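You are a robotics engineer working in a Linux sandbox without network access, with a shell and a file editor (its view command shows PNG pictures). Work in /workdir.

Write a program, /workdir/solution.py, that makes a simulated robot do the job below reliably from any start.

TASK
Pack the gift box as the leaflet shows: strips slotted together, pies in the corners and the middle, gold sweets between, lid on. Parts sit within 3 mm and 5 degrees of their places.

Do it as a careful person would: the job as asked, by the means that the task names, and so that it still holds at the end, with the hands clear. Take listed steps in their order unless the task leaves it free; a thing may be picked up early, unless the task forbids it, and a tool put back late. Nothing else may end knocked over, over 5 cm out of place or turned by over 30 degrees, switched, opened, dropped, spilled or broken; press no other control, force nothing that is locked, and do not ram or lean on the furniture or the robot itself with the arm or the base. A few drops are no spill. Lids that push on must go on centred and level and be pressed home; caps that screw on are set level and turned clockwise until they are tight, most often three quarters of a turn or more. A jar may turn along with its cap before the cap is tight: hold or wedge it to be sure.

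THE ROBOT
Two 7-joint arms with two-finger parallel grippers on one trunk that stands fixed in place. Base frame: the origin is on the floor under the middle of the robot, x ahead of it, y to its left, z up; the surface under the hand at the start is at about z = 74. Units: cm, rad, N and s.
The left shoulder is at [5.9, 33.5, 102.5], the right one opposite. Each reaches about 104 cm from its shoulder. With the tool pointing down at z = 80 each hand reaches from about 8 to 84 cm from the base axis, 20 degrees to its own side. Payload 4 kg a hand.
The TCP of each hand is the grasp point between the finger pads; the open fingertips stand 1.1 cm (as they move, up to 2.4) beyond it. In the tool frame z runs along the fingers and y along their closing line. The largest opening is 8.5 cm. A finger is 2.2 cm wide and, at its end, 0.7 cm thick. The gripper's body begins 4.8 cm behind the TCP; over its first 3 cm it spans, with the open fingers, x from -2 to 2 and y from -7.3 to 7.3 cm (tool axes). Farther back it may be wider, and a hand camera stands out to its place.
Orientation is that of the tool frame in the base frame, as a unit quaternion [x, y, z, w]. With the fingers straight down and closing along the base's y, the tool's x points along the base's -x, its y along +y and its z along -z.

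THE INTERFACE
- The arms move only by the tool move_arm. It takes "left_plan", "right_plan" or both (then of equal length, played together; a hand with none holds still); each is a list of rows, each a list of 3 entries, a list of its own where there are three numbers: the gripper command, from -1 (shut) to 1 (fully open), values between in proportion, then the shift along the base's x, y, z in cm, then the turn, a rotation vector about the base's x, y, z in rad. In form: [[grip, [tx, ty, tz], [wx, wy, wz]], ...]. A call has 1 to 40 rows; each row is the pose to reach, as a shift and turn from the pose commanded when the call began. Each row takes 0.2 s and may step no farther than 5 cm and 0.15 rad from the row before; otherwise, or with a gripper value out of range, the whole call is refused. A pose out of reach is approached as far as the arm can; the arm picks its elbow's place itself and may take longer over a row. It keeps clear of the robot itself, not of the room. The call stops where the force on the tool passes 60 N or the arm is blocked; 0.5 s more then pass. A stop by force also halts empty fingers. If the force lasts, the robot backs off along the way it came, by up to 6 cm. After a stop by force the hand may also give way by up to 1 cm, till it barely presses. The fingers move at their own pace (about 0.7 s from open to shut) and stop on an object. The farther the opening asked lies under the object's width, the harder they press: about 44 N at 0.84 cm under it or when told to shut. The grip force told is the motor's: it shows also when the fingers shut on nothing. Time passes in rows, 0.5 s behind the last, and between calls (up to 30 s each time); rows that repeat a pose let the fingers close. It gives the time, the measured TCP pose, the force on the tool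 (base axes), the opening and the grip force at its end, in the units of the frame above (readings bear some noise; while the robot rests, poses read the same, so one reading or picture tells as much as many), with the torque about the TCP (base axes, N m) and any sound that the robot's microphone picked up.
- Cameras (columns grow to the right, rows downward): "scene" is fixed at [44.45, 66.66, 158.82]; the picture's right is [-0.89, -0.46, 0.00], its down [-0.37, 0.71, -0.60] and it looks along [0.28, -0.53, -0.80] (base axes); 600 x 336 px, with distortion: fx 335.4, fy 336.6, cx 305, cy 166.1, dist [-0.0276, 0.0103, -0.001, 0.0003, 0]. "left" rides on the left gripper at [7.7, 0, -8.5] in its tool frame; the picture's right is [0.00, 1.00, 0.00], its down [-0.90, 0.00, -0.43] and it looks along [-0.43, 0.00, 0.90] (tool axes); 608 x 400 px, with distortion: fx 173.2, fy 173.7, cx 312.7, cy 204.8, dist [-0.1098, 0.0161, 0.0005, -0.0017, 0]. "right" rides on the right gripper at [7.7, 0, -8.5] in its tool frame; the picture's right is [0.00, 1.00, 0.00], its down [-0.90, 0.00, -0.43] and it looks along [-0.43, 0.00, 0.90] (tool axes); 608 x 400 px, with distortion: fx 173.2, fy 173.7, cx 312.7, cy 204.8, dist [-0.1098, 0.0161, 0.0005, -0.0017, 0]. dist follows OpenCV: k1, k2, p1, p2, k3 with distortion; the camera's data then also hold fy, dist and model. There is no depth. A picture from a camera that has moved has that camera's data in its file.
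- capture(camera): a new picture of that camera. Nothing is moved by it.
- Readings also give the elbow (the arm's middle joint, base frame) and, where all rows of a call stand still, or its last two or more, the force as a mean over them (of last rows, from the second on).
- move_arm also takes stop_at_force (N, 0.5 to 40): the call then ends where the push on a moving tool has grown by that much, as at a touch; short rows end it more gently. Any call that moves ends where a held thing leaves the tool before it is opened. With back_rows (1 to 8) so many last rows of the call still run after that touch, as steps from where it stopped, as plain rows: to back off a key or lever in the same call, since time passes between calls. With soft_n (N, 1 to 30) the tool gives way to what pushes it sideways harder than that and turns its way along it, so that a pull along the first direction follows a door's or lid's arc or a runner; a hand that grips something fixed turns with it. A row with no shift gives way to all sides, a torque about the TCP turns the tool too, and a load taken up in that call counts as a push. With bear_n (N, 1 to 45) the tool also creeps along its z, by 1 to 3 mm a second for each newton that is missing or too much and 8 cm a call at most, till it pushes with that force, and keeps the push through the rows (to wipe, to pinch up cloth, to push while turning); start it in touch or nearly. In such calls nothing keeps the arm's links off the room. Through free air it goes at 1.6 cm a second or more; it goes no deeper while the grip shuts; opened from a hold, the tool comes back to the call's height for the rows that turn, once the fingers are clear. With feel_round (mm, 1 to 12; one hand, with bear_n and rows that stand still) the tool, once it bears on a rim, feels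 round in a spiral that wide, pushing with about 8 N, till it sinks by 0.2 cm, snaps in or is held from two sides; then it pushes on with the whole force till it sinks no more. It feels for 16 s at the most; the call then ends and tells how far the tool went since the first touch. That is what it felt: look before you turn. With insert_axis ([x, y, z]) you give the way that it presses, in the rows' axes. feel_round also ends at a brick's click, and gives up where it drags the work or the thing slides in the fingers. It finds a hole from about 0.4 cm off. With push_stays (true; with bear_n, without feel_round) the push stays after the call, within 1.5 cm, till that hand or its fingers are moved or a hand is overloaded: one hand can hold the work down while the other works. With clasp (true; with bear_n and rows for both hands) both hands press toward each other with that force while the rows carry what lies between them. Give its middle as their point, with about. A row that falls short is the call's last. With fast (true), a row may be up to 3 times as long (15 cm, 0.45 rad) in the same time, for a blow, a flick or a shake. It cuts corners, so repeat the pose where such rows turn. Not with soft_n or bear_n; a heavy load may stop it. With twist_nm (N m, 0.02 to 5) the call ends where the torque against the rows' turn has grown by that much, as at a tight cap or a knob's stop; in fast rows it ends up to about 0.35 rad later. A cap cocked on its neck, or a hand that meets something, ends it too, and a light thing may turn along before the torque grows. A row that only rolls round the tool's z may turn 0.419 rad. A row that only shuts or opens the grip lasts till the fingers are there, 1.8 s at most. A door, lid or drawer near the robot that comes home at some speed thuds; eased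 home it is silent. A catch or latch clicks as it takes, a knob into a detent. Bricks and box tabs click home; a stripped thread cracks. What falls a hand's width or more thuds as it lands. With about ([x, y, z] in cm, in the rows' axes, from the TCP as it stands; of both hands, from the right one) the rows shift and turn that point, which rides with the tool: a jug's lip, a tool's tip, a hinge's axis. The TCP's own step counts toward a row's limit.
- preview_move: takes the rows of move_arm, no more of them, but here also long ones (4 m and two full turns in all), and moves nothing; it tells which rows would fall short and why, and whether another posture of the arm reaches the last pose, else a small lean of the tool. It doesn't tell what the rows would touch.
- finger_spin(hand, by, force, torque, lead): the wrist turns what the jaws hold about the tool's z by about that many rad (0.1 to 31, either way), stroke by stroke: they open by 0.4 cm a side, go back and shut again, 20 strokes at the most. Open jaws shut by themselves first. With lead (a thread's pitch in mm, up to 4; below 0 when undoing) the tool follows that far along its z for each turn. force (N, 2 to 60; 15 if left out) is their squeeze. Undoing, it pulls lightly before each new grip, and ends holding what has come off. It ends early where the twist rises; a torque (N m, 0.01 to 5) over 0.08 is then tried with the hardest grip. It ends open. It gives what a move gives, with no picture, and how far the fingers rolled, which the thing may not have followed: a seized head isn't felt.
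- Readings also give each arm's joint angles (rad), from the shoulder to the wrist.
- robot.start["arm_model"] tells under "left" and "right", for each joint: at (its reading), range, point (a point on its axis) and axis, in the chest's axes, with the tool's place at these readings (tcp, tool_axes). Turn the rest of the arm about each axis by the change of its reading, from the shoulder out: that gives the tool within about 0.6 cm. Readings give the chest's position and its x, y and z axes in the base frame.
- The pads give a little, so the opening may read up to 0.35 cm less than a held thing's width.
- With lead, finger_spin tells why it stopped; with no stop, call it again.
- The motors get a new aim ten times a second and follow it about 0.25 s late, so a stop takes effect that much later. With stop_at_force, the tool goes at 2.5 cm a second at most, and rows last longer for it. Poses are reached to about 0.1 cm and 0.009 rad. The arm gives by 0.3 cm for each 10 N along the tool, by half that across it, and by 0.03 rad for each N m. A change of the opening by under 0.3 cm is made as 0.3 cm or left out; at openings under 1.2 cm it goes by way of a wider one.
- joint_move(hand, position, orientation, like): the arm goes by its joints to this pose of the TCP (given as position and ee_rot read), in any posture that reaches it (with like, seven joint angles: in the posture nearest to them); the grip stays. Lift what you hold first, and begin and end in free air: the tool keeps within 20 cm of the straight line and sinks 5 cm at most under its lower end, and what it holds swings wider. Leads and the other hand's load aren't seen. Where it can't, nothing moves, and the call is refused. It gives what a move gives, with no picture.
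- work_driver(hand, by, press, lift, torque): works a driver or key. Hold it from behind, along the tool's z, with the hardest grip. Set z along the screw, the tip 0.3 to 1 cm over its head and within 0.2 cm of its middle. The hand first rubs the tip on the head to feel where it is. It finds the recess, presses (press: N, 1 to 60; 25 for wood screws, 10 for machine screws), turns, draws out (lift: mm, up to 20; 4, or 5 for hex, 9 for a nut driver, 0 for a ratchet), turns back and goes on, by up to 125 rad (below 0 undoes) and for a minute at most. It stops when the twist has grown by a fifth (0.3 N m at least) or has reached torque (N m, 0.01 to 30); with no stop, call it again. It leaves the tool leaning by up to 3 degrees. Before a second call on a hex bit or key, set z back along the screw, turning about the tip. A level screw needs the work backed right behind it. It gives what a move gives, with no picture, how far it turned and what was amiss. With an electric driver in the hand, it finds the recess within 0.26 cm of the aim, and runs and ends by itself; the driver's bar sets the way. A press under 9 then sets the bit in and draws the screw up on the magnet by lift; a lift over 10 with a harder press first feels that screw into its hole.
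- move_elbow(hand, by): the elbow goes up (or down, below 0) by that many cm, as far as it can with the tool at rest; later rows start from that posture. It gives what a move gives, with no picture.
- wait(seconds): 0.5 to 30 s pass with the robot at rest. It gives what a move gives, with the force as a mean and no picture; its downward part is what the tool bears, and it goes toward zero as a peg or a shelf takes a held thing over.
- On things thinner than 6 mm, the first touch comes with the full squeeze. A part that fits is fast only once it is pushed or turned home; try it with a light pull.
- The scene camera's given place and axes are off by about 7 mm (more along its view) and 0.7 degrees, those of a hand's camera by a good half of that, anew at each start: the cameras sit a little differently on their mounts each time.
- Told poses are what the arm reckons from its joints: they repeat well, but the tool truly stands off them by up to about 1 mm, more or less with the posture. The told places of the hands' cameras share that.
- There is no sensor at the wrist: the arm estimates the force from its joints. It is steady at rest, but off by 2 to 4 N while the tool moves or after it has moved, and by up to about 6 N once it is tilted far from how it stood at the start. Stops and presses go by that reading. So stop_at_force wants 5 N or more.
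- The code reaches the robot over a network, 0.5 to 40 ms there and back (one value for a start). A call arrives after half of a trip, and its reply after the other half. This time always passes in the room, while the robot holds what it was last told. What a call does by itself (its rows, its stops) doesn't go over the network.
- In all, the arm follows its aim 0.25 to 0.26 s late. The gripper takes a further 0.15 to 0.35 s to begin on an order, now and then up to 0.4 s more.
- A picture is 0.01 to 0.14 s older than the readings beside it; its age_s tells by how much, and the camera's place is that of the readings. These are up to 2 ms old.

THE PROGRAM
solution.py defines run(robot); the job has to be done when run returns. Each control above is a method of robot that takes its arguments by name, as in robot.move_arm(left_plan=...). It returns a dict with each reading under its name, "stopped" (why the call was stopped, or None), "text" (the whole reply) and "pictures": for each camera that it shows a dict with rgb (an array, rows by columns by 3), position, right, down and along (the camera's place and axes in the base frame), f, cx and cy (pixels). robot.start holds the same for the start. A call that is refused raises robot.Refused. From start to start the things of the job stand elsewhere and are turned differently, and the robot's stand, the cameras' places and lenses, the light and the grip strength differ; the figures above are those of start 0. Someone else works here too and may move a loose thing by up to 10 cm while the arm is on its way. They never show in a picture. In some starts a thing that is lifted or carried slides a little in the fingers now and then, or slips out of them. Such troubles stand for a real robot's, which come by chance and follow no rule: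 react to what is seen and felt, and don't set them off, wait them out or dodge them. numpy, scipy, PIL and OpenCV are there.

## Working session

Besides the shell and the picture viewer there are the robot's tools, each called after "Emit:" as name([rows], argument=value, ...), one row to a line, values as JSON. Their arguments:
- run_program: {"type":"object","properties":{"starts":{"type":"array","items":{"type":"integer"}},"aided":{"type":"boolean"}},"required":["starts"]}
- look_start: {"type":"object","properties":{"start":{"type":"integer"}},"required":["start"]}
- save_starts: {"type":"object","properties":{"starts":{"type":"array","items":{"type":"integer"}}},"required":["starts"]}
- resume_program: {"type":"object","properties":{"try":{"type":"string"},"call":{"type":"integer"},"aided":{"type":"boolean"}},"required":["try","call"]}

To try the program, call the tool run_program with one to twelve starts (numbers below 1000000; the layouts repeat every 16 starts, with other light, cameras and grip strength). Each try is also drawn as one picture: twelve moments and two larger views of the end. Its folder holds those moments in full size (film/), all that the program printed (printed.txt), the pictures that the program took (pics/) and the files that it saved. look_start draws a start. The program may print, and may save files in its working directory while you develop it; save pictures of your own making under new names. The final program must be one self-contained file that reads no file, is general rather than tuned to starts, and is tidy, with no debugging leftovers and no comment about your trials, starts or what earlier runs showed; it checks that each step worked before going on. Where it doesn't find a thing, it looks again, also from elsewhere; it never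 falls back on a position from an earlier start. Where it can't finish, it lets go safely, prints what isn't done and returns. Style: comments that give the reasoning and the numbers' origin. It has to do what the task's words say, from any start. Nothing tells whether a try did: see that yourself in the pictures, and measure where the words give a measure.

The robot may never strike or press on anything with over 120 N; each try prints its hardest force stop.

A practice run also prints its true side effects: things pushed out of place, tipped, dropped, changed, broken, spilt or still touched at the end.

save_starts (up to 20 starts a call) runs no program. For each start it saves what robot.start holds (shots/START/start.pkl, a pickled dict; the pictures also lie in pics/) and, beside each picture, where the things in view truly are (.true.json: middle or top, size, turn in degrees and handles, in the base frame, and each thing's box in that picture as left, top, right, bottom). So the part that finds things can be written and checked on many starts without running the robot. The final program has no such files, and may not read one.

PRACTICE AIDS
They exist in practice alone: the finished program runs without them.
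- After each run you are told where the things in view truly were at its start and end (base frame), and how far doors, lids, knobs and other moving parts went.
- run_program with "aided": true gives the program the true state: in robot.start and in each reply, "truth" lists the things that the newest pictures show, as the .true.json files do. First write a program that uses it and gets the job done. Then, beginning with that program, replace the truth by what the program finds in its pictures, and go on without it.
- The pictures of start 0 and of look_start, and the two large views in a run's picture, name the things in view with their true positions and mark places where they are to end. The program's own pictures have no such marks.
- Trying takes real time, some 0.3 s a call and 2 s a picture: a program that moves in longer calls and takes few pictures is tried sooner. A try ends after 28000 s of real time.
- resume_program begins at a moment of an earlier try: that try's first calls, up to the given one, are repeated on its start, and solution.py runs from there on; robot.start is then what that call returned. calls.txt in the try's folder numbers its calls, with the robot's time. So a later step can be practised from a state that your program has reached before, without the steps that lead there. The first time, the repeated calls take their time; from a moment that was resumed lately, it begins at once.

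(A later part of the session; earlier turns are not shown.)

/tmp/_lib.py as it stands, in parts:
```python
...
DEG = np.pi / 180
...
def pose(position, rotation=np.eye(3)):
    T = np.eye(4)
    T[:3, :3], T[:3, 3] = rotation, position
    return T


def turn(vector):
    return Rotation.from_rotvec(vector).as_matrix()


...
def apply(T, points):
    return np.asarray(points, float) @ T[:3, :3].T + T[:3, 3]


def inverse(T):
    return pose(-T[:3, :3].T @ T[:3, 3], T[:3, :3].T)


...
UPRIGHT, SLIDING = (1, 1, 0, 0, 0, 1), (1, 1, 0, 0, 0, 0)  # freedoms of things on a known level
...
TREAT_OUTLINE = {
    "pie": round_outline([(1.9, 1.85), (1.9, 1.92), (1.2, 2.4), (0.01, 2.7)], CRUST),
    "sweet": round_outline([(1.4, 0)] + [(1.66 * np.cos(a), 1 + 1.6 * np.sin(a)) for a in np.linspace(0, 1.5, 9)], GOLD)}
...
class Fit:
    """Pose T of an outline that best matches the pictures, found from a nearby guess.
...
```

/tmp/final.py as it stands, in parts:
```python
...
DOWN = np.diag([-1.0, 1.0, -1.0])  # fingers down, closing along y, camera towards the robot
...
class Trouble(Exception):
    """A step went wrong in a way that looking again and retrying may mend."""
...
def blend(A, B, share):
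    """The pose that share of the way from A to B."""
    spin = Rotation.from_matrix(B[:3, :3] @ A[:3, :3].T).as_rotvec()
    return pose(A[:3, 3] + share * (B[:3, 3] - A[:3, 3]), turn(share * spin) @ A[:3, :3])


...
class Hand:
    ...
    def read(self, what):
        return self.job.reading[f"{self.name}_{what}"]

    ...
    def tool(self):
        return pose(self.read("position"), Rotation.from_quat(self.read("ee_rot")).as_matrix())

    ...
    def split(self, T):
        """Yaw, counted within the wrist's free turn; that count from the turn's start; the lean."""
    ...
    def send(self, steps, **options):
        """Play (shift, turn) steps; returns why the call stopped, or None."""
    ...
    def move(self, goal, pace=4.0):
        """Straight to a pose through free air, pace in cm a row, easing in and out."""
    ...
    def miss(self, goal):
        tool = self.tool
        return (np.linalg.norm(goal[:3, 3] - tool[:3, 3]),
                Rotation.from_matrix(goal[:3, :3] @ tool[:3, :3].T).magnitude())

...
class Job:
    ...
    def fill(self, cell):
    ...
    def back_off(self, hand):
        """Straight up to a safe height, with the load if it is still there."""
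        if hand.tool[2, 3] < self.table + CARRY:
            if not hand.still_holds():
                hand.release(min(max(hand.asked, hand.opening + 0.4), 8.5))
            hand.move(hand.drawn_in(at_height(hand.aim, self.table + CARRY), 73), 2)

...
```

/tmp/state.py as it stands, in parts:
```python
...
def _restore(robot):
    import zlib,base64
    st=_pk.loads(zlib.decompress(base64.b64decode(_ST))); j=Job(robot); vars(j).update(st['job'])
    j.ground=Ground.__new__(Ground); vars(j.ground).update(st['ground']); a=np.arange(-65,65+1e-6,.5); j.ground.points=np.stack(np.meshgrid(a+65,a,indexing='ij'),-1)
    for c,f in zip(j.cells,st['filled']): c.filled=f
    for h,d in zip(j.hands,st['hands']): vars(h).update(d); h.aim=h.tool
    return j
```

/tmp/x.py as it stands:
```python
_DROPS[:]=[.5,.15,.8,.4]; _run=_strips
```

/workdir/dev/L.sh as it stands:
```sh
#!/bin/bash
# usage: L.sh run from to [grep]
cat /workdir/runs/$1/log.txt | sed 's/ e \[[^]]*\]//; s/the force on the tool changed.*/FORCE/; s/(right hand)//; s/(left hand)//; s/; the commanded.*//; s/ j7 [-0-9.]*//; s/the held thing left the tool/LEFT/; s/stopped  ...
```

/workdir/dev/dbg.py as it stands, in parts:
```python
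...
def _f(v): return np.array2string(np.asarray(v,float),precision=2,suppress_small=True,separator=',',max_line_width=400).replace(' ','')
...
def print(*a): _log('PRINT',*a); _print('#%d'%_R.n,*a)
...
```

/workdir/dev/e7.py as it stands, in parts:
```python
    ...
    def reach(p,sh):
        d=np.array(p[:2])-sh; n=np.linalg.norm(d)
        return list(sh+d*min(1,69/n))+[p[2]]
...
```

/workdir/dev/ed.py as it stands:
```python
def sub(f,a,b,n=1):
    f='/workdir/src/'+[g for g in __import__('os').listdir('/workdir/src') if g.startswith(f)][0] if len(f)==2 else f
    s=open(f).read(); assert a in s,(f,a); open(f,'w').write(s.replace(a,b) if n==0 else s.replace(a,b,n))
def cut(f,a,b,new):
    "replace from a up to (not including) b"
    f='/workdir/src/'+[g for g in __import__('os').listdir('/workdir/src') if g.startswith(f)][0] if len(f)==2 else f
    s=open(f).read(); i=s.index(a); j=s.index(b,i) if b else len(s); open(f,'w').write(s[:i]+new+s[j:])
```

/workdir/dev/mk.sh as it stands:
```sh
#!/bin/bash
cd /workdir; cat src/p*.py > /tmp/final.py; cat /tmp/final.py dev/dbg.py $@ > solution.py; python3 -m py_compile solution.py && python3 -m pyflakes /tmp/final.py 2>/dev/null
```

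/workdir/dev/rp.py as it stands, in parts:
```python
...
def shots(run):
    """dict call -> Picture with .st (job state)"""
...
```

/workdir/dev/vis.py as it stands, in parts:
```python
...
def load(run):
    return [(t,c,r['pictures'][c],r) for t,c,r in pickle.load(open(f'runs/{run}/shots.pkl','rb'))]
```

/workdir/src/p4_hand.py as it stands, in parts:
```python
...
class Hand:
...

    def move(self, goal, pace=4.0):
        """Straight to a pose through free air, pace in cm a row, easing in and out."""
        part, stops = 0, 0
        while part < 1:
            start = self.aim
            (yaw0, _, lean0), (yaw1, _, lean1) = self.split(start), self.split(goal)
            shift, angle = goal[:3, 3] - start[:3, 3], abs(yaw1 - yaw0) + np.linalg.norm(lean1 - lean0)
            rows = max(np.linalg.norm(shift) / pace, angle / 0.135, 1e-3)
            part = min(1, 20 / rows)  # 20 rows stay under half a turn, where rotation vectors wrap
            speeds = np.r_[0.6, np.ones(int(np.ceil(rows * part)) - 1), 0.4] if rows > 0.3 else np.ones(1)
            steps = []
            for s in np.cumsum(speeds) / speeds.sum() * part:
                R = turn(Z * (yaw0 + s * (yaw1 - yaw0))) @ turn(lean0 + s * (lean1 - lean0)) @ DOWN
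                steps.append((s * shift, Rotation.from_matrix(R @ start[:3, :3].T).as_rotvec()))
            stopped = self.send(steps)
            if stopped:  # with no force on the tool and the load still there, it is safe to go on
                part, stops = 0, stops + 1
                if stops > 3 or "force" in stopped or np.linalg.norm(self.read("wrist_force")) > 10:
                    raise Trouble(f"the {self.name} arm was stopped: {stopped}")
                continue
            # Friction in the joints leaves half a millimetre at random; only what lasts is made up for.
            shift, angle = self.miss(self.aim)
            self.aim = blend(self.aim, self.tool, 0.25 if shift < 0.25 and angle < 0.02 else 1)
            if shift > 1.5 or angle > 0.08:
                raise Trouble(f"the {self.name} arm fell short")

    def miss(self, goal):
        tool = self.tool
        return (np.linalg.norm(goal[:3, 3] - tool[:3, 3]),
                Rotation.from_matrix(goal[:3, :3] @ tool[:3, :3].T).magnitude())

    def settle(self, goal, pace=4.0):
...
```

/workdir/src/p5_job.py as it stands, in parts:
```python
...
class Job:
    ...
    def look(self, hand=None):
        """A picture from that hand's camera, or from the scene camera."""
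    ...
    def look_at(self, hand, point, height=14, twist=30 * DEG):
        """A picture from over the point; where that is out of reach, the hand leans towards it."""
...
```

```bash
cd /workdir && python3 - <<'E'
import glob,re
for run in sorted(glob.glob('runs/028*')+glob.glob('runs/026*')):
    log=open(run+'/log.txt').read()
    for seg in log.split('>> ')[1:]:
        if seg.startswith('centre_treat'):
            f=re.findall(r'FIT treat_in (\w+) n\d+ s([\d.]+) \S+ step \[([-\d.]+),([-\d.]+)',seg)
            if len(f)>1: print(run[-2:],f)
E
W=150 dev/L.sh 028_start45 100 135 | grep -v "^   #" ; W=150 dev/L.sh 028_start42 130 146; grep -c . runs/028_start37/log.txt; grep -n ">> seek\|>> fetch" runs/028_start37/log.txt | head -30 | tr '\n' ' '
```

```text
39 [('pie', '1.00', '-0.11', '0.14'), ('pie', '1.00', '-0.01', '0.06')]
42 [('pie', '1.00', '-0.08', '-0.16'), ('pie', '1.00', '-0.02', '-0.07')]
>> place_strip #103
PRINT a strip: it has slipped out of the fingers
>> pick_fallen_strip #114
>> place_strip #120
  INHAND slotted card strip [0.02,-0.06,2.72] tilt 180 turn -178.0
  FIT place_strip card n36 s0.82 [50.64,10.73,80.32] step [0.01,-0.04,,-0.02,-0.07] E [-0.04,-0.03,-0.32] tilt 180 
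>> press_strip #127
>> fetch_box #132
>> pick_treat #134
>> place_treat #130
   #131 t213 r 3 [0.,0.,4.42] -> [57.52,-17.96,82.61] w3.68/3.60 g0.2 F [-1.1,0.5,-1.4] @ 3 : LEFT
  INHAND little pie [0.5,-0.36,6.4] tilt 0 turn 150.0
  FIT still_holds pie n2 s0.04 [58.2,-17.62,79.17] step [-0.16,0.01,-0.04,,0.01] E [-0.4,0.22,-4.32] tilt 0 
PRINT a pie: it has slipped out of the fingers
   #136 t218 r 1 [0.,0.,0.] -> [57.52,-17.96,82.6] w4.00/4.00 g0.1 F [-1.1,0.6,-1.6] 
   #137 t218 r 2 [0.,0.,0.87] -> [57.51,-17.94,83.49] w4.00/4.00 g0.0 F [-0.2,-0.2,-1.7] 
>> take_stock #137
   #138 t220 r 2 [0.,0.,2.] -> [57.51,-17.95,85.53] w8.50/8.48 g0.1 F [0.,0.3,-2.] 
   #139 t223 r 15 [-2.98,24.1,-0.51] -> [54.51,6.17,84.96] w8.50/8.48 g0.1 F [-1.1,-1.2,0.] 
  FIT treat_in pie n0 s0.00 [62.53,6.33,74.48] step [0.,,0.,0.,0.] E [-4.73,-23.73,0.37] tilt 0 
  FIT treat_in pie n0 s0.00 [59.56,-4.54,74.48] step [0.,,0.,0.,0.] E [-1.76,-12.86,0.37] tilt 0 
  FIT treat_in pie n0 s0.00 [51.66,9.3,74.48] step [0.,,0.,0.,0.] E [6.14,-26.7,0.37] tilt 0 
  FIT treat_in pie n0 s0.00 [48.69,-1.57,74.48] step [0.,,0.,0.,0.] E [9.11,-15.83,0.37] tilt 0 
  FIT treat_in pie n0 s0.00 [55.61,2.38,74.48] step [0.,,0.,0.,0.] E [2.19,-19.78,0.37] tilt 0 
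  FIT treat_in sweet n0 s0.00 [61.05,0.89,74.48] step [0.,,0.,0.,0.] E [3.75,-15.99,0.32] tilt 0 
  FIT treat_in sweet n0 s0.00 [57.1,7.81,74.48] step [0.,,0.,0.,0.] E [7.7,-22.91,0.32] tilt 0 
  FIT treat_in sweet n0 s0.00 [54.13,-3.05,74.48] step [0.,,0.,0.,0.] E [10.67,-12.05,0.32] tilt 0 
  FIT treat_in sweet n0 s0.00 [50.18,3.87,74.48] step [0.,,0.,0.,0.] E [14.62,-18.97,0.32] tilt 0 
>> pick_treat #140
   #141 t224 r 1 [0.,0.,0.51] -> [54.49,6.16,85.52] w8.50/8.48 g0.2 F [-1.2,-0.4,-0.4] 
   #142 t227 r 9 [-0.44,-23.53,2.49] -> [54.11,-17.43,87.95] w8.50/8.48 g0.0 F [-0.1,1.4,-1.6] 
   #144 t233 r 21 [-3.2,-2.98,-5.79] -> [50.91,-20.29,82.16] w4.90/4.89 g0.0 F [-0.3,0.3,0.3] 
   #145 t234 r 2 [-0.12,-0.12,-0.2] -> [50.74,-20.5,81.94] w4.90/4.89 g0.1 F [-0.9,0.6,0.4] 
   #146 t234 r 1 [0.01,0.01,-0.83] -> [50.8,-20.46,81.14] w4.90/4.89 g0.1 F [-1.7,0.2,1.] 
498
10:>> seek #8 11:>> fetch_box #8 62:>> seek #45 83:>> seek #57 104:>> seek #72 125:>> seek #87 146:>> seek #102 164:>> fetch_box #115 168:>> seek #117 197:>> seek #140 228:>> seek #164 248:>> seek #180 262:>> seek #189 293:>> seek #213 324:>> seek #237 353:>> seek #259 382:>> seek #281 412:>> seek #304 487:>> seek #352 
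```

```bash
cd /workdir && python3 - <<'E'
exec(open('dev/ed.py').read())
cut('p4','    def move(self, goal, pace=4.0):','    def miss(self','''    def move(self, goal, pace=4.0):
        """Straight to a pose through free air, pace in cm a row, easing in and out."""
        part, stops = 0, 0
        while part < 1:
            start = self.aim
            (yaw0, _, lean0), (yaw1, _, lean1) = self.split(start), self.split(goal)
            # The lean turns with a load, which so stays level. That of an empty hand
            # changes straight in the room, which keeps the wrist within reach.
            drift = 0 if self.holding else yaw1 - yaw0
            lean1 = turn(Z * drift) @ lean1
            shift, angle = goal[:3, 3] - start[:3, 3], abs(yaw1 - yaw0) + np.linalg.norm(lean1 - lean0)
            rows = max(np.linalg.norm(shift) / pace, angle / 0.135, 1e-3)
            part = min(1, 20 / rows)  # 20 rows stay under half a turn, where rotation vectors wrap
            speeds = np.r_[0.6, np.ones(int(np.ceil(rows * part)) - 1), 0.4] if rows > 0.3 else np.ones(1)
            steps = []
            for s in np.cumsum(speeds) / speeds.sum() * part:
                lean = turn(-Z * s * drift) @ (lean0 + s * (lean1 - lean0))
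                R = turn(Z * (yaw0 + s * (yaw1 - yaw0))) @ turn(lean) @ DOWN
                steps.append((s * shift, Rotation.from_matrix(R @ start[:3, :3].T).as_rotvec()))
            stopped = self.send(steps)
            if not stopped:
                # Friction in the joints leaves half a millimetre at random; only what lasts is made up for.
                shift, angle = self.miss(self.aim)
                self.aim = blend(self.aim, self.tool, 0.25 if shift < 0.25 and angle < 0.02 else 1)
                stopped = "it fell short" if shift > 1.5 or angle > 0.08 else None
            if stopped:  # with no force on the tool and the load still there, it is safe to go on
                part, stops = 0, stops + 1
                if stops > 3 or "force" in stopped or np.linalg.norm(self.read("wrist_force")) > 10:
                    raise Trouble(f"the {self.name} arm was stopped: {stopped}")

''')
sub('p7','< 0.18:','< 0.15:')
E
cat >> dev/drop.py <<'E'
def _treat_drops(robot):
    "drop each treat once, without recovery, and tell how they lie"
    job=_restore(robot)
    for cell in job.cells:
        if not _DROPS: break
        _ARMED[:]=[1]
        try: job.fill(cell)
        except Trouble as t: print(t)
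        job.back_off(job.right); job.look(job.right); at=job.right.tool[:3,3]; job.lost_at=None
        ts=[t for t in _R.last_truth if cell.kind in t['name']]; t=min(ts,key=lambda t:np.linalg.norm(t['centre'][:2]-at[:2]))
        print('  ->',cell.kind,'hand in box',_f(apply(inverse(job.box),at)[:2]),'lies',_f(apply(inverse(job.box),t['centre'])+[0,0,4.2]),'tilt',t['tilt'])
    job.look_at(job.right,job.box[:3,3],14,70*DEG)
E
python3 dev/state.py 026_start25 111; echo '_DROPS[:]=[.2,.5,.55,.75,.75,.3,.7,.5,.8]; _run=_treat_drops' > /tmp/x.py; dev/mk.sh /tmp/state.py dev/drop.py /tmp/x.py
```

```text
(no output)
```

Emit:
resume_program(try="026_start25", call=111, aided=true)

```text
start 25: the program ran to its end; ended at 270 s after 73 calls; force stops 0; side effects: none; picture: runs/029_start25/film.png
truly, at the start (base frame, cm): wooden gift box middle [59.1, 19.6, 76.1], turned -96.0 degrees; slotted card strip middle [45.5, 41.1, 75.7], turned -67.0 degrees; slotted card strip middle [48.8, 42.5, 75.7], turned -67.0 degrees; slotted card strip middle [52.1, 43.9, 75.7], turned -67.0 degrees; slotted card strip middle [55.4, 45.4, 75.7], turned -67.0 degrees; little pie middle [41.6, -10.9, 76.2], turned -48.0 degrees; foil wrapped sweet middle [56.6, -16.9, 76.1], turned -11.0 degrees; little pie middle [46.4, -16.3, 76.2], turned 26.0 degrees; foil wrapped sweet middle [52.4, -1.3, 76.1], turned 63.0 degrees; little pie middle [51.2, -21.7, 76.2], turned 100.0 degrees; foil wrapped sweet middle [57.2, -6.7, 76.1], turned 137.0 degrees; little pie middle [47.0, -6.1, 76.2], turned 174.0 degrees; foil wrapped sweet middle [61.9, -12.1, 76.1], turned -149.0 degrees; little pie middle [51.8, -11.5, 76.2], turned -112.0 degrees; gift box lid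 middle [71.5, 45.0, 75.5], turned -96.0 degrees; slate board middle [51.8, -11.5, 74.4], turned -48.0 degrees
truly, at the end (base frame, cm): 
#17 DROP 0.2 [47.06,3.34,82.53]
#21 it has slipped out of the fingers
#24   -> pie hand in box [6.01,-12.27] lies [4.69,-14.27,1.82] tilt 80
#42 DROP 0.5 [45.3,4.21,82.55]
#46 it has slipped out of the fingers
#49   -> pie hand in box [4.12,-11.59] lies [5.52,-13.48,1.92] tilt 80
#66 DROP 0.55 [42.64,10.45,82.54]
#70 it has slipped out of the fingers
Traceback (most recent call last):
  File "solution.py", line 1688, in run
    try: _run(_R)
         ~~~~^^^^
  File "solution.py", line 1732, in _treat_drops
    ts=[t for t in _R.last_truth if cell.kind in t['name']]; t=min(ts,key=lambda t:np.linalg.norm(t['centre'][:2]-at[:2]))
                                                               ~~~^^^^^^^^^^^^^^^^^^^^^^^^^^^^^^^^^^^^^^^^^^^^^^^^^^^^^^^^
ValueError: min() iterable argument is empty

calls 73 real 164
```

```bash
cd /workdir && grep -n capture runs/029_start25/log.txt | tr '\n' ' '; cat dev/see.py; python3 dev/see.py 029_start25 24 49 70 73
```

```text
4:   #2 capture right 8:   #6 capture right 26:   #21 capture right 32:   #24 capture right 39:   #28 capture right 42:   #31 capture right 60:   #46 capture right 66:   #49 capture right 72:   #52 capture right 75:   #55 capture right 93:   #70 capture right 98:   #73 capture right exec(open('/workdir/dev/rp.py').read())
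S=shots(sys.argv[1]); print(sorted(S))
tiles([S[min(j for j in S if j>=int(k))].rgb[::-1,::-1][:,54:-54] for k in sys.argv[2:]],3)
[2, 6, 21, 24, 28, 31, 46, 49, 52, 55, 70, 73]
```

View /tmp/m.png

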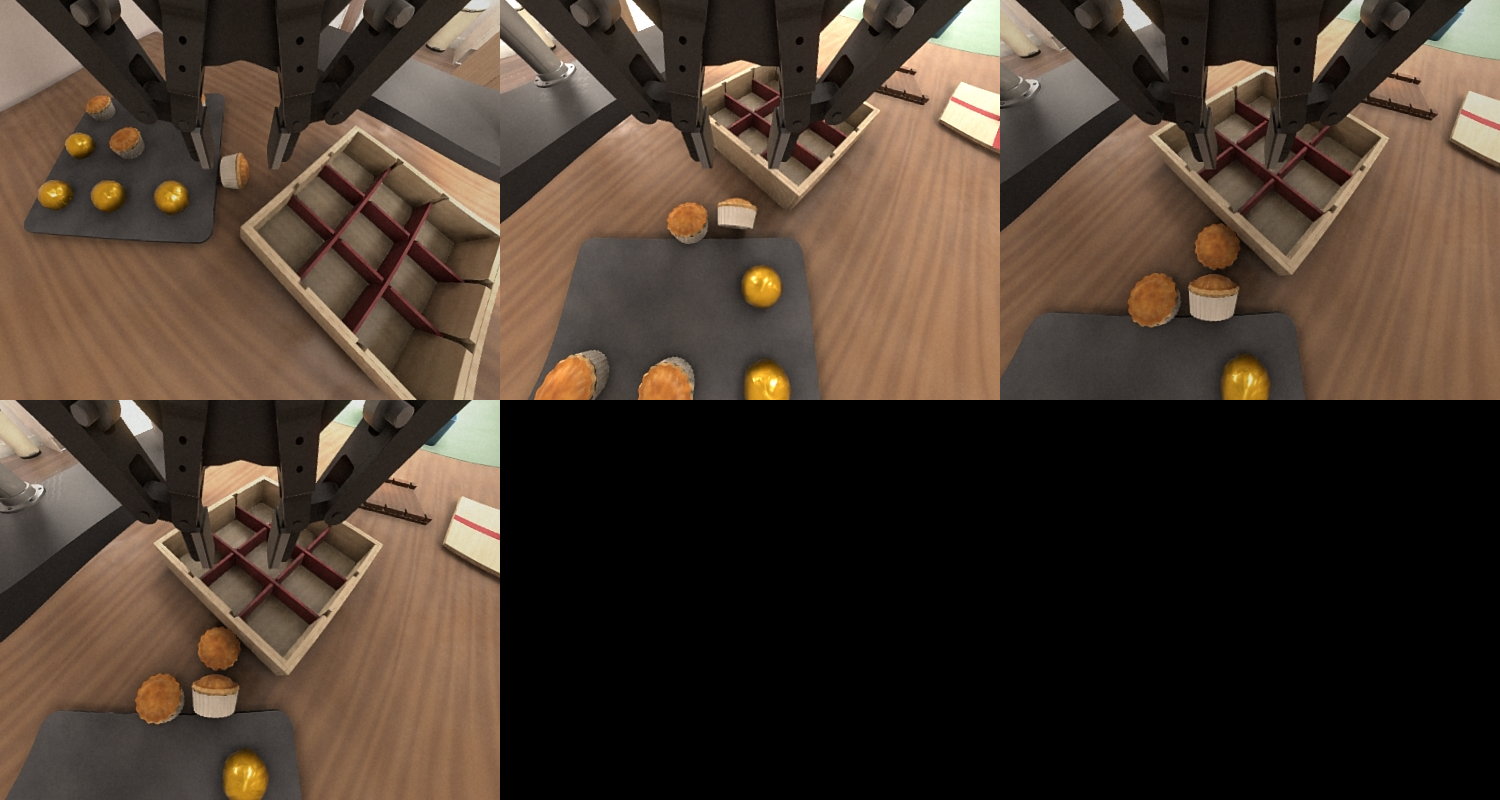

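```bash
cd /workdir && dev/mk.sh
```

```text
(no output)
```

Emit:
run_program(starts=[48,54,41,44,46,47,49,51,55,59,61,64], aided=true)

```text
start 48: the program ran to its end; ended at 512 s after 351 calls; force stops 0; side effects: none; picture: runs/030_start48/film.png
truly, at the start (base frame, cm): 
truly, at the end (base frame, cm): wooden gift box middle [49.2, 10.1, 76.1], turned -89.0 degrees; gift box lid middle [49.2, 10.1, 79.1], turned -179.0 degrees; strip rest middle [65.5, 37.2, 74.7], turned -115.0 degrees; slate board middle [70.0, -12.3, 74.4], turned -88.0 degrees
#351 The box is packed and closed.
calls 351 real 1135

start 54: the program ran to its end; ended at 538 s after 381 calls; force stops 0; side effects: none; picture: runs/030_start54/film.png
truly, at the start (base frame, cm): wooden gift box middle [66.0, 16.2, 76.1], turned -91.0 degrees; slotted card strip middle [50.2, 33.9, 75.7], turned -71.0 degrees; slotted card strip middle [53.7, 35.1, 75.7], turned -71.0 degrees; slotted card strip middle [57.1, 36.2, 75.7], turned -71.0 degrees; slotted card strip middle [60.5, 37.4, 75.7], turned -71.0 degrees; little pie middle [60.6, -3.8, 76.2], turned -90.0 degrees; foil wrapped sweet middle [67.7, -18.2, 76.1], turned -53.0 degrees; little pie middle [60.5, -11.0, 76.2], turned -16.0 degrees; foil wrapped sweet middle [75.0, -3.9, 76.1], turned 21.0 degrees; little pie middle [60.5, -18.2, 76.2], turned 58.0 degrees; foil wrapped sweet middle [74.9, -11.1, 76.1], turned 95.0 degrees; little pie middle [67.8, -3.8, 76.2], turned 132.0 degrees; foil wrapped sweet middle [74.9, -18.3, 76.1], turned 169.0 degrees; little pie middle [67.7, -11.0, 76.2], turned -154.0 degrees; gift box lid middle [77.4, 43.4, 75.5], turned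 -116.0 degrees; strip rest middle [55.4, 35.7, 74.7], turned -71.0 degrees
truly, at the end (base frame, cm): wooden gift box middle [48.9, 11.6, 76.1], turned -91.0 degrees; gift box lid middle [48.9, 11.6, 79.1], turned 89.0 degrees; strip rest middle [55.3, 35.7, 74.7], turned -71.0 degrees; slate board middle [67.7, -11.0, 74.4], turned -90.0 degrees
#141 a pie: the pie is no longer where it was
#277 a sweet: it has slipped out of the fingers
#381 The box is packed and closed.
calls 381 real 1176

start 41: the program ran to its end; ended at 554 s after 386 calls; force stops 0; side effects: none; picture: runs/030_start41/film.png
truly, at the start (base frame, cm): wooden gift box middle [59.1, 19.6, 76.1], turned -96.0 degrees; slotted card strip middle [45.5, 41.1, 75.7], turned -67.0 degrees; slotted card strip middle [48.8, 42.5, 75.7], turned -67.0 degrees; slotted card strip middle [52.1, 43.9, 75.7], turned -67.0 degrees; slotted card strip middle [55.4, 45.4, 75.7], turned -67.0 degrees; little pie middle [41.6, -10.9, 76.2], turned -48.0 degrees; foil wrapped sweet middle [56.6, -16.9, 76.1], turned -11.0 degrees; little pie middle [46.4, -16.3, 76.2], turned 26.0 degrees; foil wrapped sweet middle [52.4, -1.3, 76.1], turned 63.0 degrees; little pie middle [51.2, -21.7, 76.2], turned 100.0 degrees; foil wrapped sweet middle [57.2, -6.7, 76.1], turned 137.0 degrees; little pie middle [47.0, -6.1, 76.2], turned 174.0 degrees; foil wrapped sweet middle [61.9, -12.1, 76.1], turned -149.0 degrees; little pie middle [51.8, -11.5, 76.2], turned -112.0 degrees; gift box lid middle [71.5, 45.0, 75.5], turned -96.0 degrees; slate board middle [51.8, -11.5, 74.4], turned -48.0 degrees
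truly, at the end (base frame, cm): wooden gift box middle [42.4, 16.7, 76.1], turned -97.0 degrees; gift box lid middle [42.4, 16.6, 79.1], turned 84.0 degrees; strip rest middle [50.3, 43.1, 74.7], turned -67.0 degrees; slate board middle [51.8, -11.5, 74.4], turned -48.0 degrees
#71 a strip: it has slipped out of the fingers
#153 a pie: the pie is no longer where it was
#386 The box is packed and closed.
calls 386 real 1222

start 44: the program ran to its end; ended at 506 s after 351 calls; force stops 0; side effects: none; picture: runs/030_start44/film.png
truly, at the start (base frame, cm): wooden gift box middle [76.6, 13.0, 76.1], turned -87.0 degrees; slotted card strip middle [52.7, 34.2, 75.7], turned -78.0 degrees; slotted card strip middle [56.2, 35.0, 75.7], turned -78.0 degrees; slotted card strip middle [59.7, 35.7, 75.7], turned -78.0 degrees; slotted card strip middle [63.2, 36.5, 75.7], turned -78.0 degrees; little pie middle [56.0, -6.1, 76.2], turned -98.0 degrees; foil wrapped sweet middle [61.1, -21.3, 76.1], turned -61.0 degrees; little pie middle [55.0, -13.2, 76.2], turned -24.0 degrees; foil wrapped sweet middle [70.2, -8.1, 76.1], turned 13.0 degrees; little pie middle [53.9, -20.3, 76.2], turned 50.0 degrees; foil wrapped sweet middle [69.2, -15.2, 76.1], turned 87.0 degrees; little pie middle [63.1, -7.1, 76.2], turned 124.0 degrees; foil wrapped sweet middle [68.2, -22.4, 76.1], turned 161.0 degrees; little pie middle [62.1, -14.2, 76.2], turned -162.0 degrees; gift box lid middle [82.8, 42.3, 75.5], turned -119.0 degrees; strip rest middle [57.9, 35.3, 74.7], turned -78.0 degrees
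truly, at the end (base frame, cm): wooden gift box middle [50.7, 8.4, 76.1], turned -86.0 degrees; gift box lid middle [50.6, 8.3, 79.1], turned 93.0 degrees; strip rest middle [58.0, 35.4, 74.7], turned -78.0 degrees; slate board middle [62.1, -14.2, 74.4], turned -98.0 degrees
#351 The box is packed and closed.
calls 351 real 1139

start 46: the program ran to its end; ended at 510 s after 365 calls; force stops 0; side effects: none; picture: runs/030_start46/film.png
truly, at the start (base frame, cm): 
truly, at the end (base frame, cm): wooden gift box middle [55.4, 3.2, 76.1], turned -87.0 degrees; gift box lid middle [55.4, 3.2, 79.1], turned -177.0 degrees; strip rest middle [67.1, 31.8, 74.7], turned -59.0 degrees; slate board middle [68.4, -20.2, 74.4], turned -77.0 degrees
#365 The box is packed and closed.
calls 365 real 1137

start 47: the program ran to its end; ended at 497 s after 354 calls; force stops 0; side effects: none; picture: runs/030_start47/film.png
truly, at the start (base frame, cm): 
truly, at the end (base frame, cm): wooden gift box middle [49.5, 10.1, 76.1], turned -66.0 degrees; gift box lid middle [49.5, 10.1, 79.1], turned 114.0 degrees; strip rest middle [55.7, 38.6, 74.7], turned -73.0 degrees; slate board middle [58.4, -11.8, 74.4], turned -70.0 degrees
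#354 The box is packed and closed.
calls 354 real 1108

start 49: the program ran to its end; ended at 445 s after 335 calls; force stops 0; side effects: none; picture: runs/030_start49/film.png
truly, at the start (base frame, cm): wooden gift box middle [59.3, -2.4, 76.1], turned -93.0 degrees; slotted card strip middle [50.3, 20.2, 75.7], turned -99.0 degrees; slotted card strip middle [53.8, 19.6, 75.7], turned -99.0 degrees; slotted card strip middle [57.4, 19.1, 75.7], turned -99.0 degrees; slotted card strip middle [61.0, 18.5, 75.7], turned -99.0 degrees; little pie middle [53.3, -24.4, 76.2], turned -84.0 degrees; foil wrapped sweet middle [61.9, -38.0, 76.1], turned -47.0 degrees; little pie middle [54.0, -31.6, 76.2], turned -10.0 degrees; foil wrapped sweet middle [67.6, -23.0, 76.1], turned 27.0 degrees; little pie middle [54.7, -38.7, 76.2], turned 64.0 degrees; foil wrapped sweet middle [68.3, -30.1, 76.1], turned 101.0 degrees; little pie middle [60.5, -23.7, 76.2], turned 138.0 degrees; foil wrapped sweet middle [69.1, -37.3, 76.1], turned 175.0 degrees; little pie middle [61.2, -30.9, 76.2], turned -148.0 degrees; gift box lid middle [78.0, 23.9, 75.5], turned -120.0 degrees; slate board middle [61.2, -30.9, 74.4], turned -84.0 degrees
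truly, at the end (base frame, cm): wooden gift box middle [59.4, -2.4, 76.1], turned -93.0 degrees; gift box lid middle [59.4, -2.5, 79.1], turned 87.0 degrees; strip rest middle [55.5, 19.4, 74.7], turned -98.0 degrees; slate board middle [61.2, -30.9, 74.4], turned -84.0 degrees
#335 The box is packed and closed.
calls 335 real 990

start 51: the program ran to its end; ended at 522 s after 365 calls; force stops 0; side effects: none; picture: runs/030_start51/film.png
truly, at the start (base frame, cm): wooden gift box middle [66.5, 8.4, 76.1], turned -89.0 degrees; slotted card strip middle [53.0, 31.6, 75.7], turned -86.0 degrees; slotted card strip middle [56.6, 31.8, 75.7], turned -86.0 degrees; slotted card strip middle [60.2, 32.1, 75.7], turned -86.0 degrees; slotted card strip middle [63.8, 32.3, 75.7], turned -86.0 degrees; little pie middle [59.9, -14.3, 76.2], turned -96.0 degrees; foil wrapped sweet middle [65.6, -29.4, 76.1], turned -59.0 degrees; little pie middle [59.2, -21.5, 76.2], turned -22.0 degrees; foil wrapped sweet middle [74.3, -15.8, 76.1], turned 15.0 degrees; little pie middle [58.5, -28.7, 76.2], turned 52.0 degrees; foil wrapped sweet middle [73.5, -23.0, 76.1], turned 89.0 degrees; little pie middle [67.1, -15.1, 76.2], turned 126.0 degrees; foil wrapped sweet middle [72.8, -30.1, 76.1], turned 163.0 degrees; little pie middle [66.4, -22.2, 76.2], turned -160.0 degrees; gift box lid middle [87.8, 26.5, 75.5], turned -99.0 degrees; strip rest middle [58.4, 32.0, 74.7], turned -86.0 degrees
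truly, at the end (base frame, cm): wooden gift box middle [54.5, 3.9, 76.1], turned -89.0 degrees; gift box lid middle [54.6, 3.9, 79.1], turned 91.0 degrees; strip rest middle [58.3, 31.9, 74.7], turned -85.0 degrees; slate board middle [66.4, -22.2, 74.4], turned -96.0 degrees
#298 a sweet: the sweet is no longer where it was
#306 a sweet: the sweet is no longer where it was
#365 The box is packed and closed.
calls 365 real 1131

start 55: the program ran to its end; ended at 602 s after 394 calls; force stops 0; side effects: none; picture: runs/030_start55/film.png
truly, at the start (base frame, cm): wooden gift box middle [75.3, 5.2, 76.1], turned -98.0 degrees; slotted card strip middle [67.7, 32.0, 75.7], turned -90.0 degrees; slotted card strip middle [71.3, 32.0, 75.7], turned -90.0 degrees; slotted card strip middle [74.9, 32.0, 75.7], turned -90.0 degrees; slotted card strip middle [78.5, 32.0, 75.7], turned -90.0 degrees; little pie middle [62.3, -16.0, 76.2], turned -96.0 degrees; foil wrapped sweet middle [67.9, -31.0, 76.1], turned -59.0 degrees; little pie middle [61.5, -23.1, 76.2], turned -22.0 degrees; foil wrapped sweet middle [76.6, -17.5, 76.1], turned 15.0 degrees; little pie middle [60.8, -30.3, 76.2], turned 52.0 degrees; foil wrapped sweet middle [75.9, -24.7, 76.1], turned 89.0 degrees; little pie middle [69.5, -16.7, 76.2], turned 126.0 degrees; foil wrapped sweet middle [75.1, -31.8, 76.1], turned 163.0 degrees; little pie middle [68.7, -23.9, 76.2], turned -160.0 degrees; gift box lid middle [102.7, 24.4, 75.5], turned -128.0 degrees; strip rest middle [73.1, 32.0, 74.7], turned -90.0 degrees
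truly, at the end (base frame, cm): wooden gift box middle [57.1, 0.6, 76.1], turned -97.0 degrees; gift box lid middle [57.1, 0.6, 79.1], turned 174.0 degrees; slate board middle [68.7, -23.9, 74.4], turned -96.0 degrees; strip rest middle [73.2, 32.0, 74.7], turned -88.0 degrees
#119 a pie: the pie is no longer where it was
#394 The box is packed and closed.
calls 394 real 1310

start 59: the program ran to its end; ended at 602 s after 442 calls; force stops 0; side effects: none; picture: runs/030_start59/film.png
truly, at the start (base frame, cm): wooden gift box middle [64.8, -3.2, 76.1], turned -71.0 degrees; slotted card strip middle [57.3, 22.2, 75.7], turned -89.0 degrees; slotted card strip middle [60.9, 22.2, 75.7], turned -89.0 degrees; slotted card strip middle [64.5, 22.3, 75.7], turned -89.0 degrees; slotted card strip middle [68.1, 22.4, 75.7], turned -89.0 degrees; little pie middle [63.8, -26.9, 76.2], turned -99.0 degrees; foil wrapped sweet middle [68.6, -42.2, 76.1], turned -62.0 degrees; little pie middle [62.6, -34.0, 76.2], turned -25.0 degrees; foil wrapped sweet middle [78.0, -29.2, 76.1], turned 12.0 degrees; little pie middle [61.5, -41.1, 76.2], turned 49.0 degrees; foil wrapped sweet middle [76.8, -36.3, 76.1], turned 86.0 degrees; little pie middle [70.9, -28.0, 76.2], turned 123.0 degrees; foil wrapped sweet middle [75.7, -43.4, 76.1], turned 160.0 degrees; little pie middle [69.7, -35.1, 76.2], turned -163.0 degrees; gift box lid middle [82.5, 26.1, 75.5], turned -83.0 degrees; slate board middle [69.7, -35.1, 74.4], turned -99.0 degrees
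truly, at the end (base frame, cm): wooden gift box middle [59.2, -2.4, 76.1], turned -71.0 degrees; gift box lid middle [59.2, -2.4, 79.1], turned 109.0 degrees; strip rest middle [62.8, 22.3, 74.7], turned -88.0 degrees; slate board middle [69.7, -35.1, 74.4], turned -99.0 degrees
#68 a strip: it has slipped out of the fingers
#311 a sweet: it has slipped out of the fingers
#379 a sweet: it has slipped out of the fingers
#442 The box is packed and closed.
calls 442 real 1315

start 61: the program ran to its end; ended at 521 s after 365 calls; force stops 0; side effects: none; picture: runs/030_start61/film.png
truly, at the start (base frame, cm): wooden gift box middle [65.9, 13.5, 76.1], turned -88.0 degrees; slotted card strip middle [55.8, 37.3, 75.7], turned -92.0 degrees; slotted card strip middle [59.4, 37.1, 75.7], turned -92.0 degrees; slotted card strip middle [63.0, 37.0, 75.7], turned -92.0 degrees; slotted card strip middle [66.6, 36.9, 75.7], turned -92.0 degrees; little pie middle [61.8, -6.9, 76.2], turned -94.0 degrees; foil wrapped sweet middle [67.9, -21.8, 76.1], turned -57.0 degrees; little pie middle [61.3, -14.1, 76.2], turned -20.0 degrees; foil wrapped sweet middle [76.1, -7.9, 76.1], turned 17.0 degrees; little pie middle [60.7, -21.3, 76.2], turned 54.0 degrees; foil wrapped sweet middle [75.6, -15.1, 76.1], turned 91.0 degrees; little pie middle [68.9, -7.4, 76.2], turned 128.0 degrees; foil wrapped sweet middle [75.1, -22.3, 76.1], turned 165.0 degrees; little pie middle [68.4, -14.6, 76.2], turned -158.0 degrees; gift box lid middle [87.2, 39.3, 75.5], turned -168.0 degrees; strip rest middle [61.2, 37.1, 74.7], turned -92.0 degrees
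truly, at the end (base frame, cm): wooden gift box middle [51.8, 8.2, 76.1], turned -88.0 degrees; gift box lid middle [51.8, 8.3, 79.1], turned 92.0 degrees; strip rest middle [61.3, 37.1, 74.7], turned -92.0 degrees; slate board middle [68.4, -14.6, 74.4], turned -94.0 degrees
#365 The box is packed and closed.
calls 365 real 1162

start 64: the program ran to its end; ended at 516 s after 354 calls; force stops 0; side effects: none; picture: runs/030_start64/film.png
truly, at the start (base frame, cm): 
truly, at the end (base frame, cm): wooden gift box middle [49.2, 10.1, 76.1], turned -88.0 degrees; gift box lid middle [49.3, 10.1, 79.1], turned -178.0 degrees; strip rest middle [65.4, 37.2, 74.7], turned -114.0 degrees; slate board middle [70.0, -12.3, 74.4], turned -88.0 degrees
#354 The box is packed and closed.
calls 354 real 1130
```

```bash
cd /workdir && cp /tmp/final.py dev/final_030.py; python3 dev/res.py runs/030* | cut -c1-150; for r in 54 41 59; do grep -B7 -A0 "PRINT.*slipped" runs/030_start$r/log.txt | grep -v "wait\|capture" | sed 's/ j7.*\] stopped/ stopped/; s/ j7.*//' | cut -c1-130; done; grep -B2 "PRINT.*no longer" runs/030_start51/log.txt | cut -c1-150
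```

```text
030_start41: true off max 0.18 tilt 0 n9; seen off max 0.12 share min 0.87; elbow y -29; pie peaks []; lid [-0.,0.01,0.01,0.1,-0.04,0.01,-0.08]
030_start44: true off max 0.13 tilt 0 n9; seen off max 0.14 share min 0.88; elbow y -29; pie peaks []; lid [0.,0.,-0.03,0.11,0.15,-0.04,-0.21]
030_start46: true off max 0.17 tilt 0 n9; seen off max 0.13 share min 0.83; elbow y -29; pie peaks []; lid [-0.,0.04,0.01,-0.03,0.08,-0.01,-0.07]
030_start47: true off max 0.12 tilt 0 n9; seen off max 0.08 share min 0.78; elbow y -29; pie peaks []; lid [-0.01,-0.01,-0.01,-0.05,0.13,-0.02,-0.12]
030_start48: true off max 0.14 tilt 0 n9; seen off max 0.12 share min 0.80; elbow y -29; pie peaks []; lid [0.02,0.03,-0.03,-0.09,0.3,0.,-0.24]
030_start49: true off max 0.11 tilt 0 n9; seen off max 0.11 share min 0.85; elbow y -32; pie peaks []; lid [-0.01,-0.01,-0.03,0.1,0.05,0.02,0.02]
030_start51: true off max 0.28 tilt 0 n9; seen off max 0.20 share min 0.77; elbow y -29; pie peaks []; lid [0.02,-0.01,-0.03,-0.,0.16,-0.03,-0.08]
030_start54: true off max 0.12 tilt 0 n9; seen off max 0.13 share min 0.88; elbow y -30; pie peaks []; lid [-0.,0.01,0.01,0.08,0.08,-0.05,-0.09]
030_start55: true off max 0.17 tilt 0 n9; seen off max 0.19 share min 0.88; elbow y -30; pie peaks []; lid [0.07,0.01,0.07,0.13,0.15,-0.09,-0.15]
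030_start59: true off max 0.15 tilt 0 n9; seen off max 0.16 share min 0.90; elbow y -31; pie peaks []; lid [-0.,0.02,-0.03,-0.07,0.04,0.01,-0.]
030_start61: true off max 0.14 tilt 0 n9; seen off max 0.14 share min 0.72; elbow y -29; pie peaks []; lid [-0.11,0.03,-0.05,0.02,0.38,-0.03,-0.09]
030_start64: true off max 0.22 tilt 0 n9; seen off max 0.15 share min 0.90; elbow y -29; pie peaks []; lid [0.,-0.01,-0.02,-0.04,0.14,0.,-0.01]
   #273 t396 r 14 [-25.9,28.29,-0.01] -> [63.31,1.39,81.79] w3.31/3.29 g0.1 F [0.5,1.2,0.9] stopped in row 7 (right hand): the hel
  INHAND foil wrapped sweet [4.09,-5.57,5.26] tilt 0 turn 101.0
  FIT still_holds sweet n0 s0.00 [63.37,1.57,79.16] step [-0.,0.,0.,0.,0.,0.,0.] TRUE-est [4.63,-4.87,-4.36] tilt 0 
PRINT a sweet: it has slipped out of the fingers
   #66 t120 l 3 [-1.17,-2.11,-6.21] -> [48.75,42.5,80.48] w2.20/2.24 g0.1 F [-0.4,-0.3,-0.2]
  FIT pick_strip card n86 s0.93 [48.75,42.41,75.68] step [-0.04,0.02,0.,0.,0.,0.25,0.11] TRUE-est [0.05,0.09,0.02] tilt 0 
   #68 t121 l 1 [-0.01,-0.05,-0.5] -> [48.68,42.44,79.93] w2.20/2.24 g0.1 F [-1.1,-0.2,-0.7]
   #69 t122 l 5 [-0.,-0.,-1.99] -> [48.77,42.38,77.97] w2.20/2.24 g0.1 F [-1.,-0.1,-1.1]
   #70 t124 l 1 [0.,0.,0.] -> [48.77,42.38,77.96] w0.00/0.29 g26.5 F [-1.1,-0.1,-1.2]
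   #71 t125 l 3 [0.,0.,1.5] -> [48.71,42.39,79.48] w0.00/0.00 g23.1 F [-1.,-1.,-0.7] stopped in row 3 (left hand): the held thing 
PRINT a strip: it has slipped out of the fingers
  FIT pick_strip card n84 s0.91 [60.94,22.24,75.69] step [-0.03,-0.03,0.,0.,0.,0.06,0.12] TRUE-est [-0.04,-0.04,0.01] tilt 0 
   #64 t95 l 1 [0.02,-0.03,-0.49] -> [60.87,22.21,79.9] w2.20/2.23 g0.2 F [1.9,1.3,0.8]
   #65 t96 l 5 [-0.,-0.,-1.98] -> [60.92,22.21,77.96] w2.20/2.23 g0.0 F [0.4,0.1,1.]
   #66 t98 l 1 [0.,0.,0.] -> [60.94,22.21,77.97] w0.00/0.29 g38.4 F [0.2,-0.1,1.1]
   #67 t99 l 3 [0.,0.,1.5] -> [60.88,22.24,79.52] w0.00/0.29 g39.1 F [1.,0.,-1.8]
>> place_strip #67
   #68 t100 l 3 [0.,0.,3.07] -> [60.93,22.19,82.61] w0.00/0.00 g32.1 F [1.3,-0.4,-1.5] stopped in row 3 (left hand): the held thin
PRINT a strip: it has slipped out of the fingers
--
   #307 t416 r 3 [0.,0.,4.42] -> [76.83,-36.17,81.77] w3.31/3.17 g0.0 F [-0.6,-2.1,0.8] stopped in row 3 (right hand): the held th
  INHAND foil wrapped sweet [0.31,-1.56,5.69] tilt 0 turn 69.0
  FIT still_holds sweet n1 s0.02 [76.88,-36.28,79.23] step [-0.01,-0.,-0.,0.,0.,0.,0.] TRUE-est [1.62,0.28,-4.43] tilt 0 
PRINT a sweet: it has slipped out of the fingers
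--
   #375 t509 r 16 [-21.91,39.15,-0.03] -> [68.71,-30.83,81.83] w3.31/3.31 g0.0 F [-1.4,0.4,-0.1] stopped in row 6 (right hand): th
  INHAND slate board [-0.59,4.31,7.44] tilt 0 turn -99.0
  FIT still_holds sweet n0 s0.00 [68.74,-30.85,79.24] step [0.,0.,0.,0.,0.,0.,0.] TRUE-est [3.66,-6.55,-4.44] tilt 0 
PRINT a sweet: it has slipped out of the fingers
   #298 capture right
  FIT pick_treat sweet n43 s0.72 [72.75,-30.07,74.69] step [0.01,-0.06,0.,0.,0.,0.,0.23] TRUE-est [0.05,-0.03,0.11] tilt 0 
PRINT a sweet: the sweet is no longer where it was
--
   #306 capture right
  FIT pick_treat sweet n42 s0.70 [72.77,-30.06,74.69] step [-0.,-0.12,0.,0.,0.,0.,0.24] TRUE-est [0.03,-0.04,0.11] tilt 0 
PRINT a sweet: the sweet is no longer where it was
```

```bash
cd /workdir && grep -A9 ">> touch_floor" runs/030_start51/log.txt | sed 's/ j7.*\] stopped/ stopped/; s/ j7.*//' | cut -c1-130 | tail -5; cat > dev/cen.py <<'E'
exec(open('/workdir/dev/rp.py').read())
for run in sys.argv[1:]:
    log=open(f'{run}/log.txt').read().split('\n'); S=shots(run[5:]); print(run,'table %.2f'%S[max(S)].st['table'])
    ks=[int(l.split('#')[1]) for l in log if l.startswith('>> centre_treat')]
    pl=S[min(k for k in S if k>[int(l.split('#')[1]) for l in log if l.startswith('>> take_stock')][-1])]; Bl=Fit(box_outline,pl.st['box'],[pl],reach=.35).T
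    for k in ks:
        p=S[min(j for j in S if j>k)]; B=Fit(box_outline,p.st['box'],[p],reach=.35).T
        c=apply(p.st['tool'],[5,0,0]); m=np.r_[np.round(apply(inverse(B),c)[:2]/5.634)*5.634,-3.7]; s=''
        for p,B in((p,B),(pl,Bl)):
            tb=[t for t in p.truth if 'wooden' in t['name']]; ts=[t for t in p.truth if 'pie' in t['name'] or 'sweet' in t['name']]
            if not tb: continue
            t=min(ts,key=lambda t:np.linalg.norm(np.array(t['centre'][:2])-apply(B,m)[:2])); kind='pie' if 'pie' in t['name'] else 'sweet'
            f=Fit(TREAT_OUTLINE[kind],B@pose(m),[p],SLIDING,.9)
            s+=' seen %s true %s |'%(f.step[:2].round(2),(((np.array(t['centre'])-tb[0]['centre'])@B[:3,:3])-m)[:2].round(2))
        print(kind,np.sign(m[:2]),s)
E
python3 dev/cen.py runs/030_start51 runs/030_start64; python3 - <<'E'
import pickle,glob
print([round(float(max(pickle.load(open(r+'/looks.pkl','rb')).items(),key=lambda kv:kv[0])[1]['table']),2) for r in sorted(glob.glob('/workdir/runs/030*')+glob.glob('/workdir/runs/028*'))])
E
```

```text
   #23 t54 r 19 [-0.,-0.,-2.7] -> [54.62,4.14,76.81] w0.00/0.00 g23.7 F [0.4,0.1,1.2] stopped in row 14 (right hand): the force on
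   #24 t55 r 10 [-0.,-0.,-1.39] -> [54.64,4.13,76.81] w0.00/0.00 g23.9 F [0.4,0.1,1.3] stopped in row 4 (right hand): the force on
   #25 t56 r 3 [0.,0.,7.] -> [54.65,4.07,83.83] w0.00/0.00 g24.1 F [-0.1,-0.2,-2.5]
>> calibrate #25
   #26 t57 r 3 [1.67,2.44,5.08] -> [56.3,6.53,88.94] w8.50/8.51 g0.0 F [-0.3,-1.5,-1.7]
runs/030_start51 table 73.89
pie [1. 1.]  seen [ 0.04 -0.09] true [ 0.2  -0.17] | seen [ 0.09 -0.04] true [ 0.21 -0.18] |
pie [ 1. -1.]  seen [0.06 0.  ] true [ 0.03 -0.1 ] | seen [0.06 0.  ] true [ 0.02 -0.11] |
pie [-1.  1.]  seen [ 0.03 -0.07] true [ 0.17 -0.  ] | seen [ 0.01 -0.01] true [0.18 0.01] |
pie [-1. -1.]  seen [ 0.1  -0.01] true [0.1  0.07] | seen [ 0.1  -0.02] true [0.09 0.07] |
pie [0. 0.]  seen [ 0.07 -0.03] true [ 0.1 -0.1] | seen [ 0.08 -0.04] true [ 0.1 -0.1] |
sweet [1. 0.]  seen [ 0.08 -0.  ] true [ 0.17 -0.04] | seen [ 0.09 -0.05] true [ 0.17 -0.05] |
sweet [0. 1.]  seen [-0.   -0.08] true [ 0.03 -0.03] | seen [ 0.03 -0.17] true [ 0.04 -0.03] |
sweet [ 0. -1.]  seen [ 0.06 -0.  ] true [-0.04 -0.07] | seen [ 0.05 -0.02] true [-0.05 -0.07] |
sweet [-1.  0.]  seen [ 0.14 -0.  ] true [0.23 0.03] | seen [ 0.2  -0.04] true [0.23 0.04] |
runs/030_start64 table 73.93
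pie [1. 1.]  seen [-0.01  0.03] true [ 0.04 -0.01] | seen [0.04 0.07] true [ 0.05 -0.01] |
pie [ 1. -1.]  seen [ 0.03 -0.07] true [ 0.09 -0.14] | seen [ 0.04 -0.07] true [ 0.08 -0.15] |
pie [-1.  1.]  seen [-0.07 -0.03] true [-0.1  -0.15] | seen [-0.11  0.03] true [-0.09 -0.15] |
pie [-1. -1.]  seen [ 0.11 -0.09] true [ 0.16 -0.11] | seen [ 0.1  -0.09] true [ 0.15 -0.09] |
pie [0. 0.]  seen [ 0.09 -0.12] true [ 0.09 -0.2 ] | seen [ 0.08 -0.12] true [ 0.09 -0.2 ] |
sweet [1. 0.]  seen [0.03 0.01] true [ 0.07 -0.08] | seen [ 0.04 -0.01] true [ 0.07 -0.08] |
sweet [0. 1.]  seen [-0.01 -0.07] true [-0.04 -0.13] | seen [-0.01 -0.05] true [-0.02 -0.13] |
sweet [ 0. -1.]  seen [-0.06  0.04] true [ 0.02 -0.07] | seen [-0.06  0.01] true [ 0.02 -0.07] |
sweet [-1.  0.]  seen [-0.03 -0.06] true [ 0.03 -0.13] | seen [ 0.02 -0.08] true [ 0.03 -0.12] |
[73.96, 73.95, 74.01, 73.96, 73.95, 73.99, 73.95, 73.88, 73.98, 73.98, 73.98, 74.04, 73.98, 73.96, 73.99, 73.96, 74.02, 73.96, 73.89, 73.95, 74.01, 73.99, 73.95, 73.93]
```

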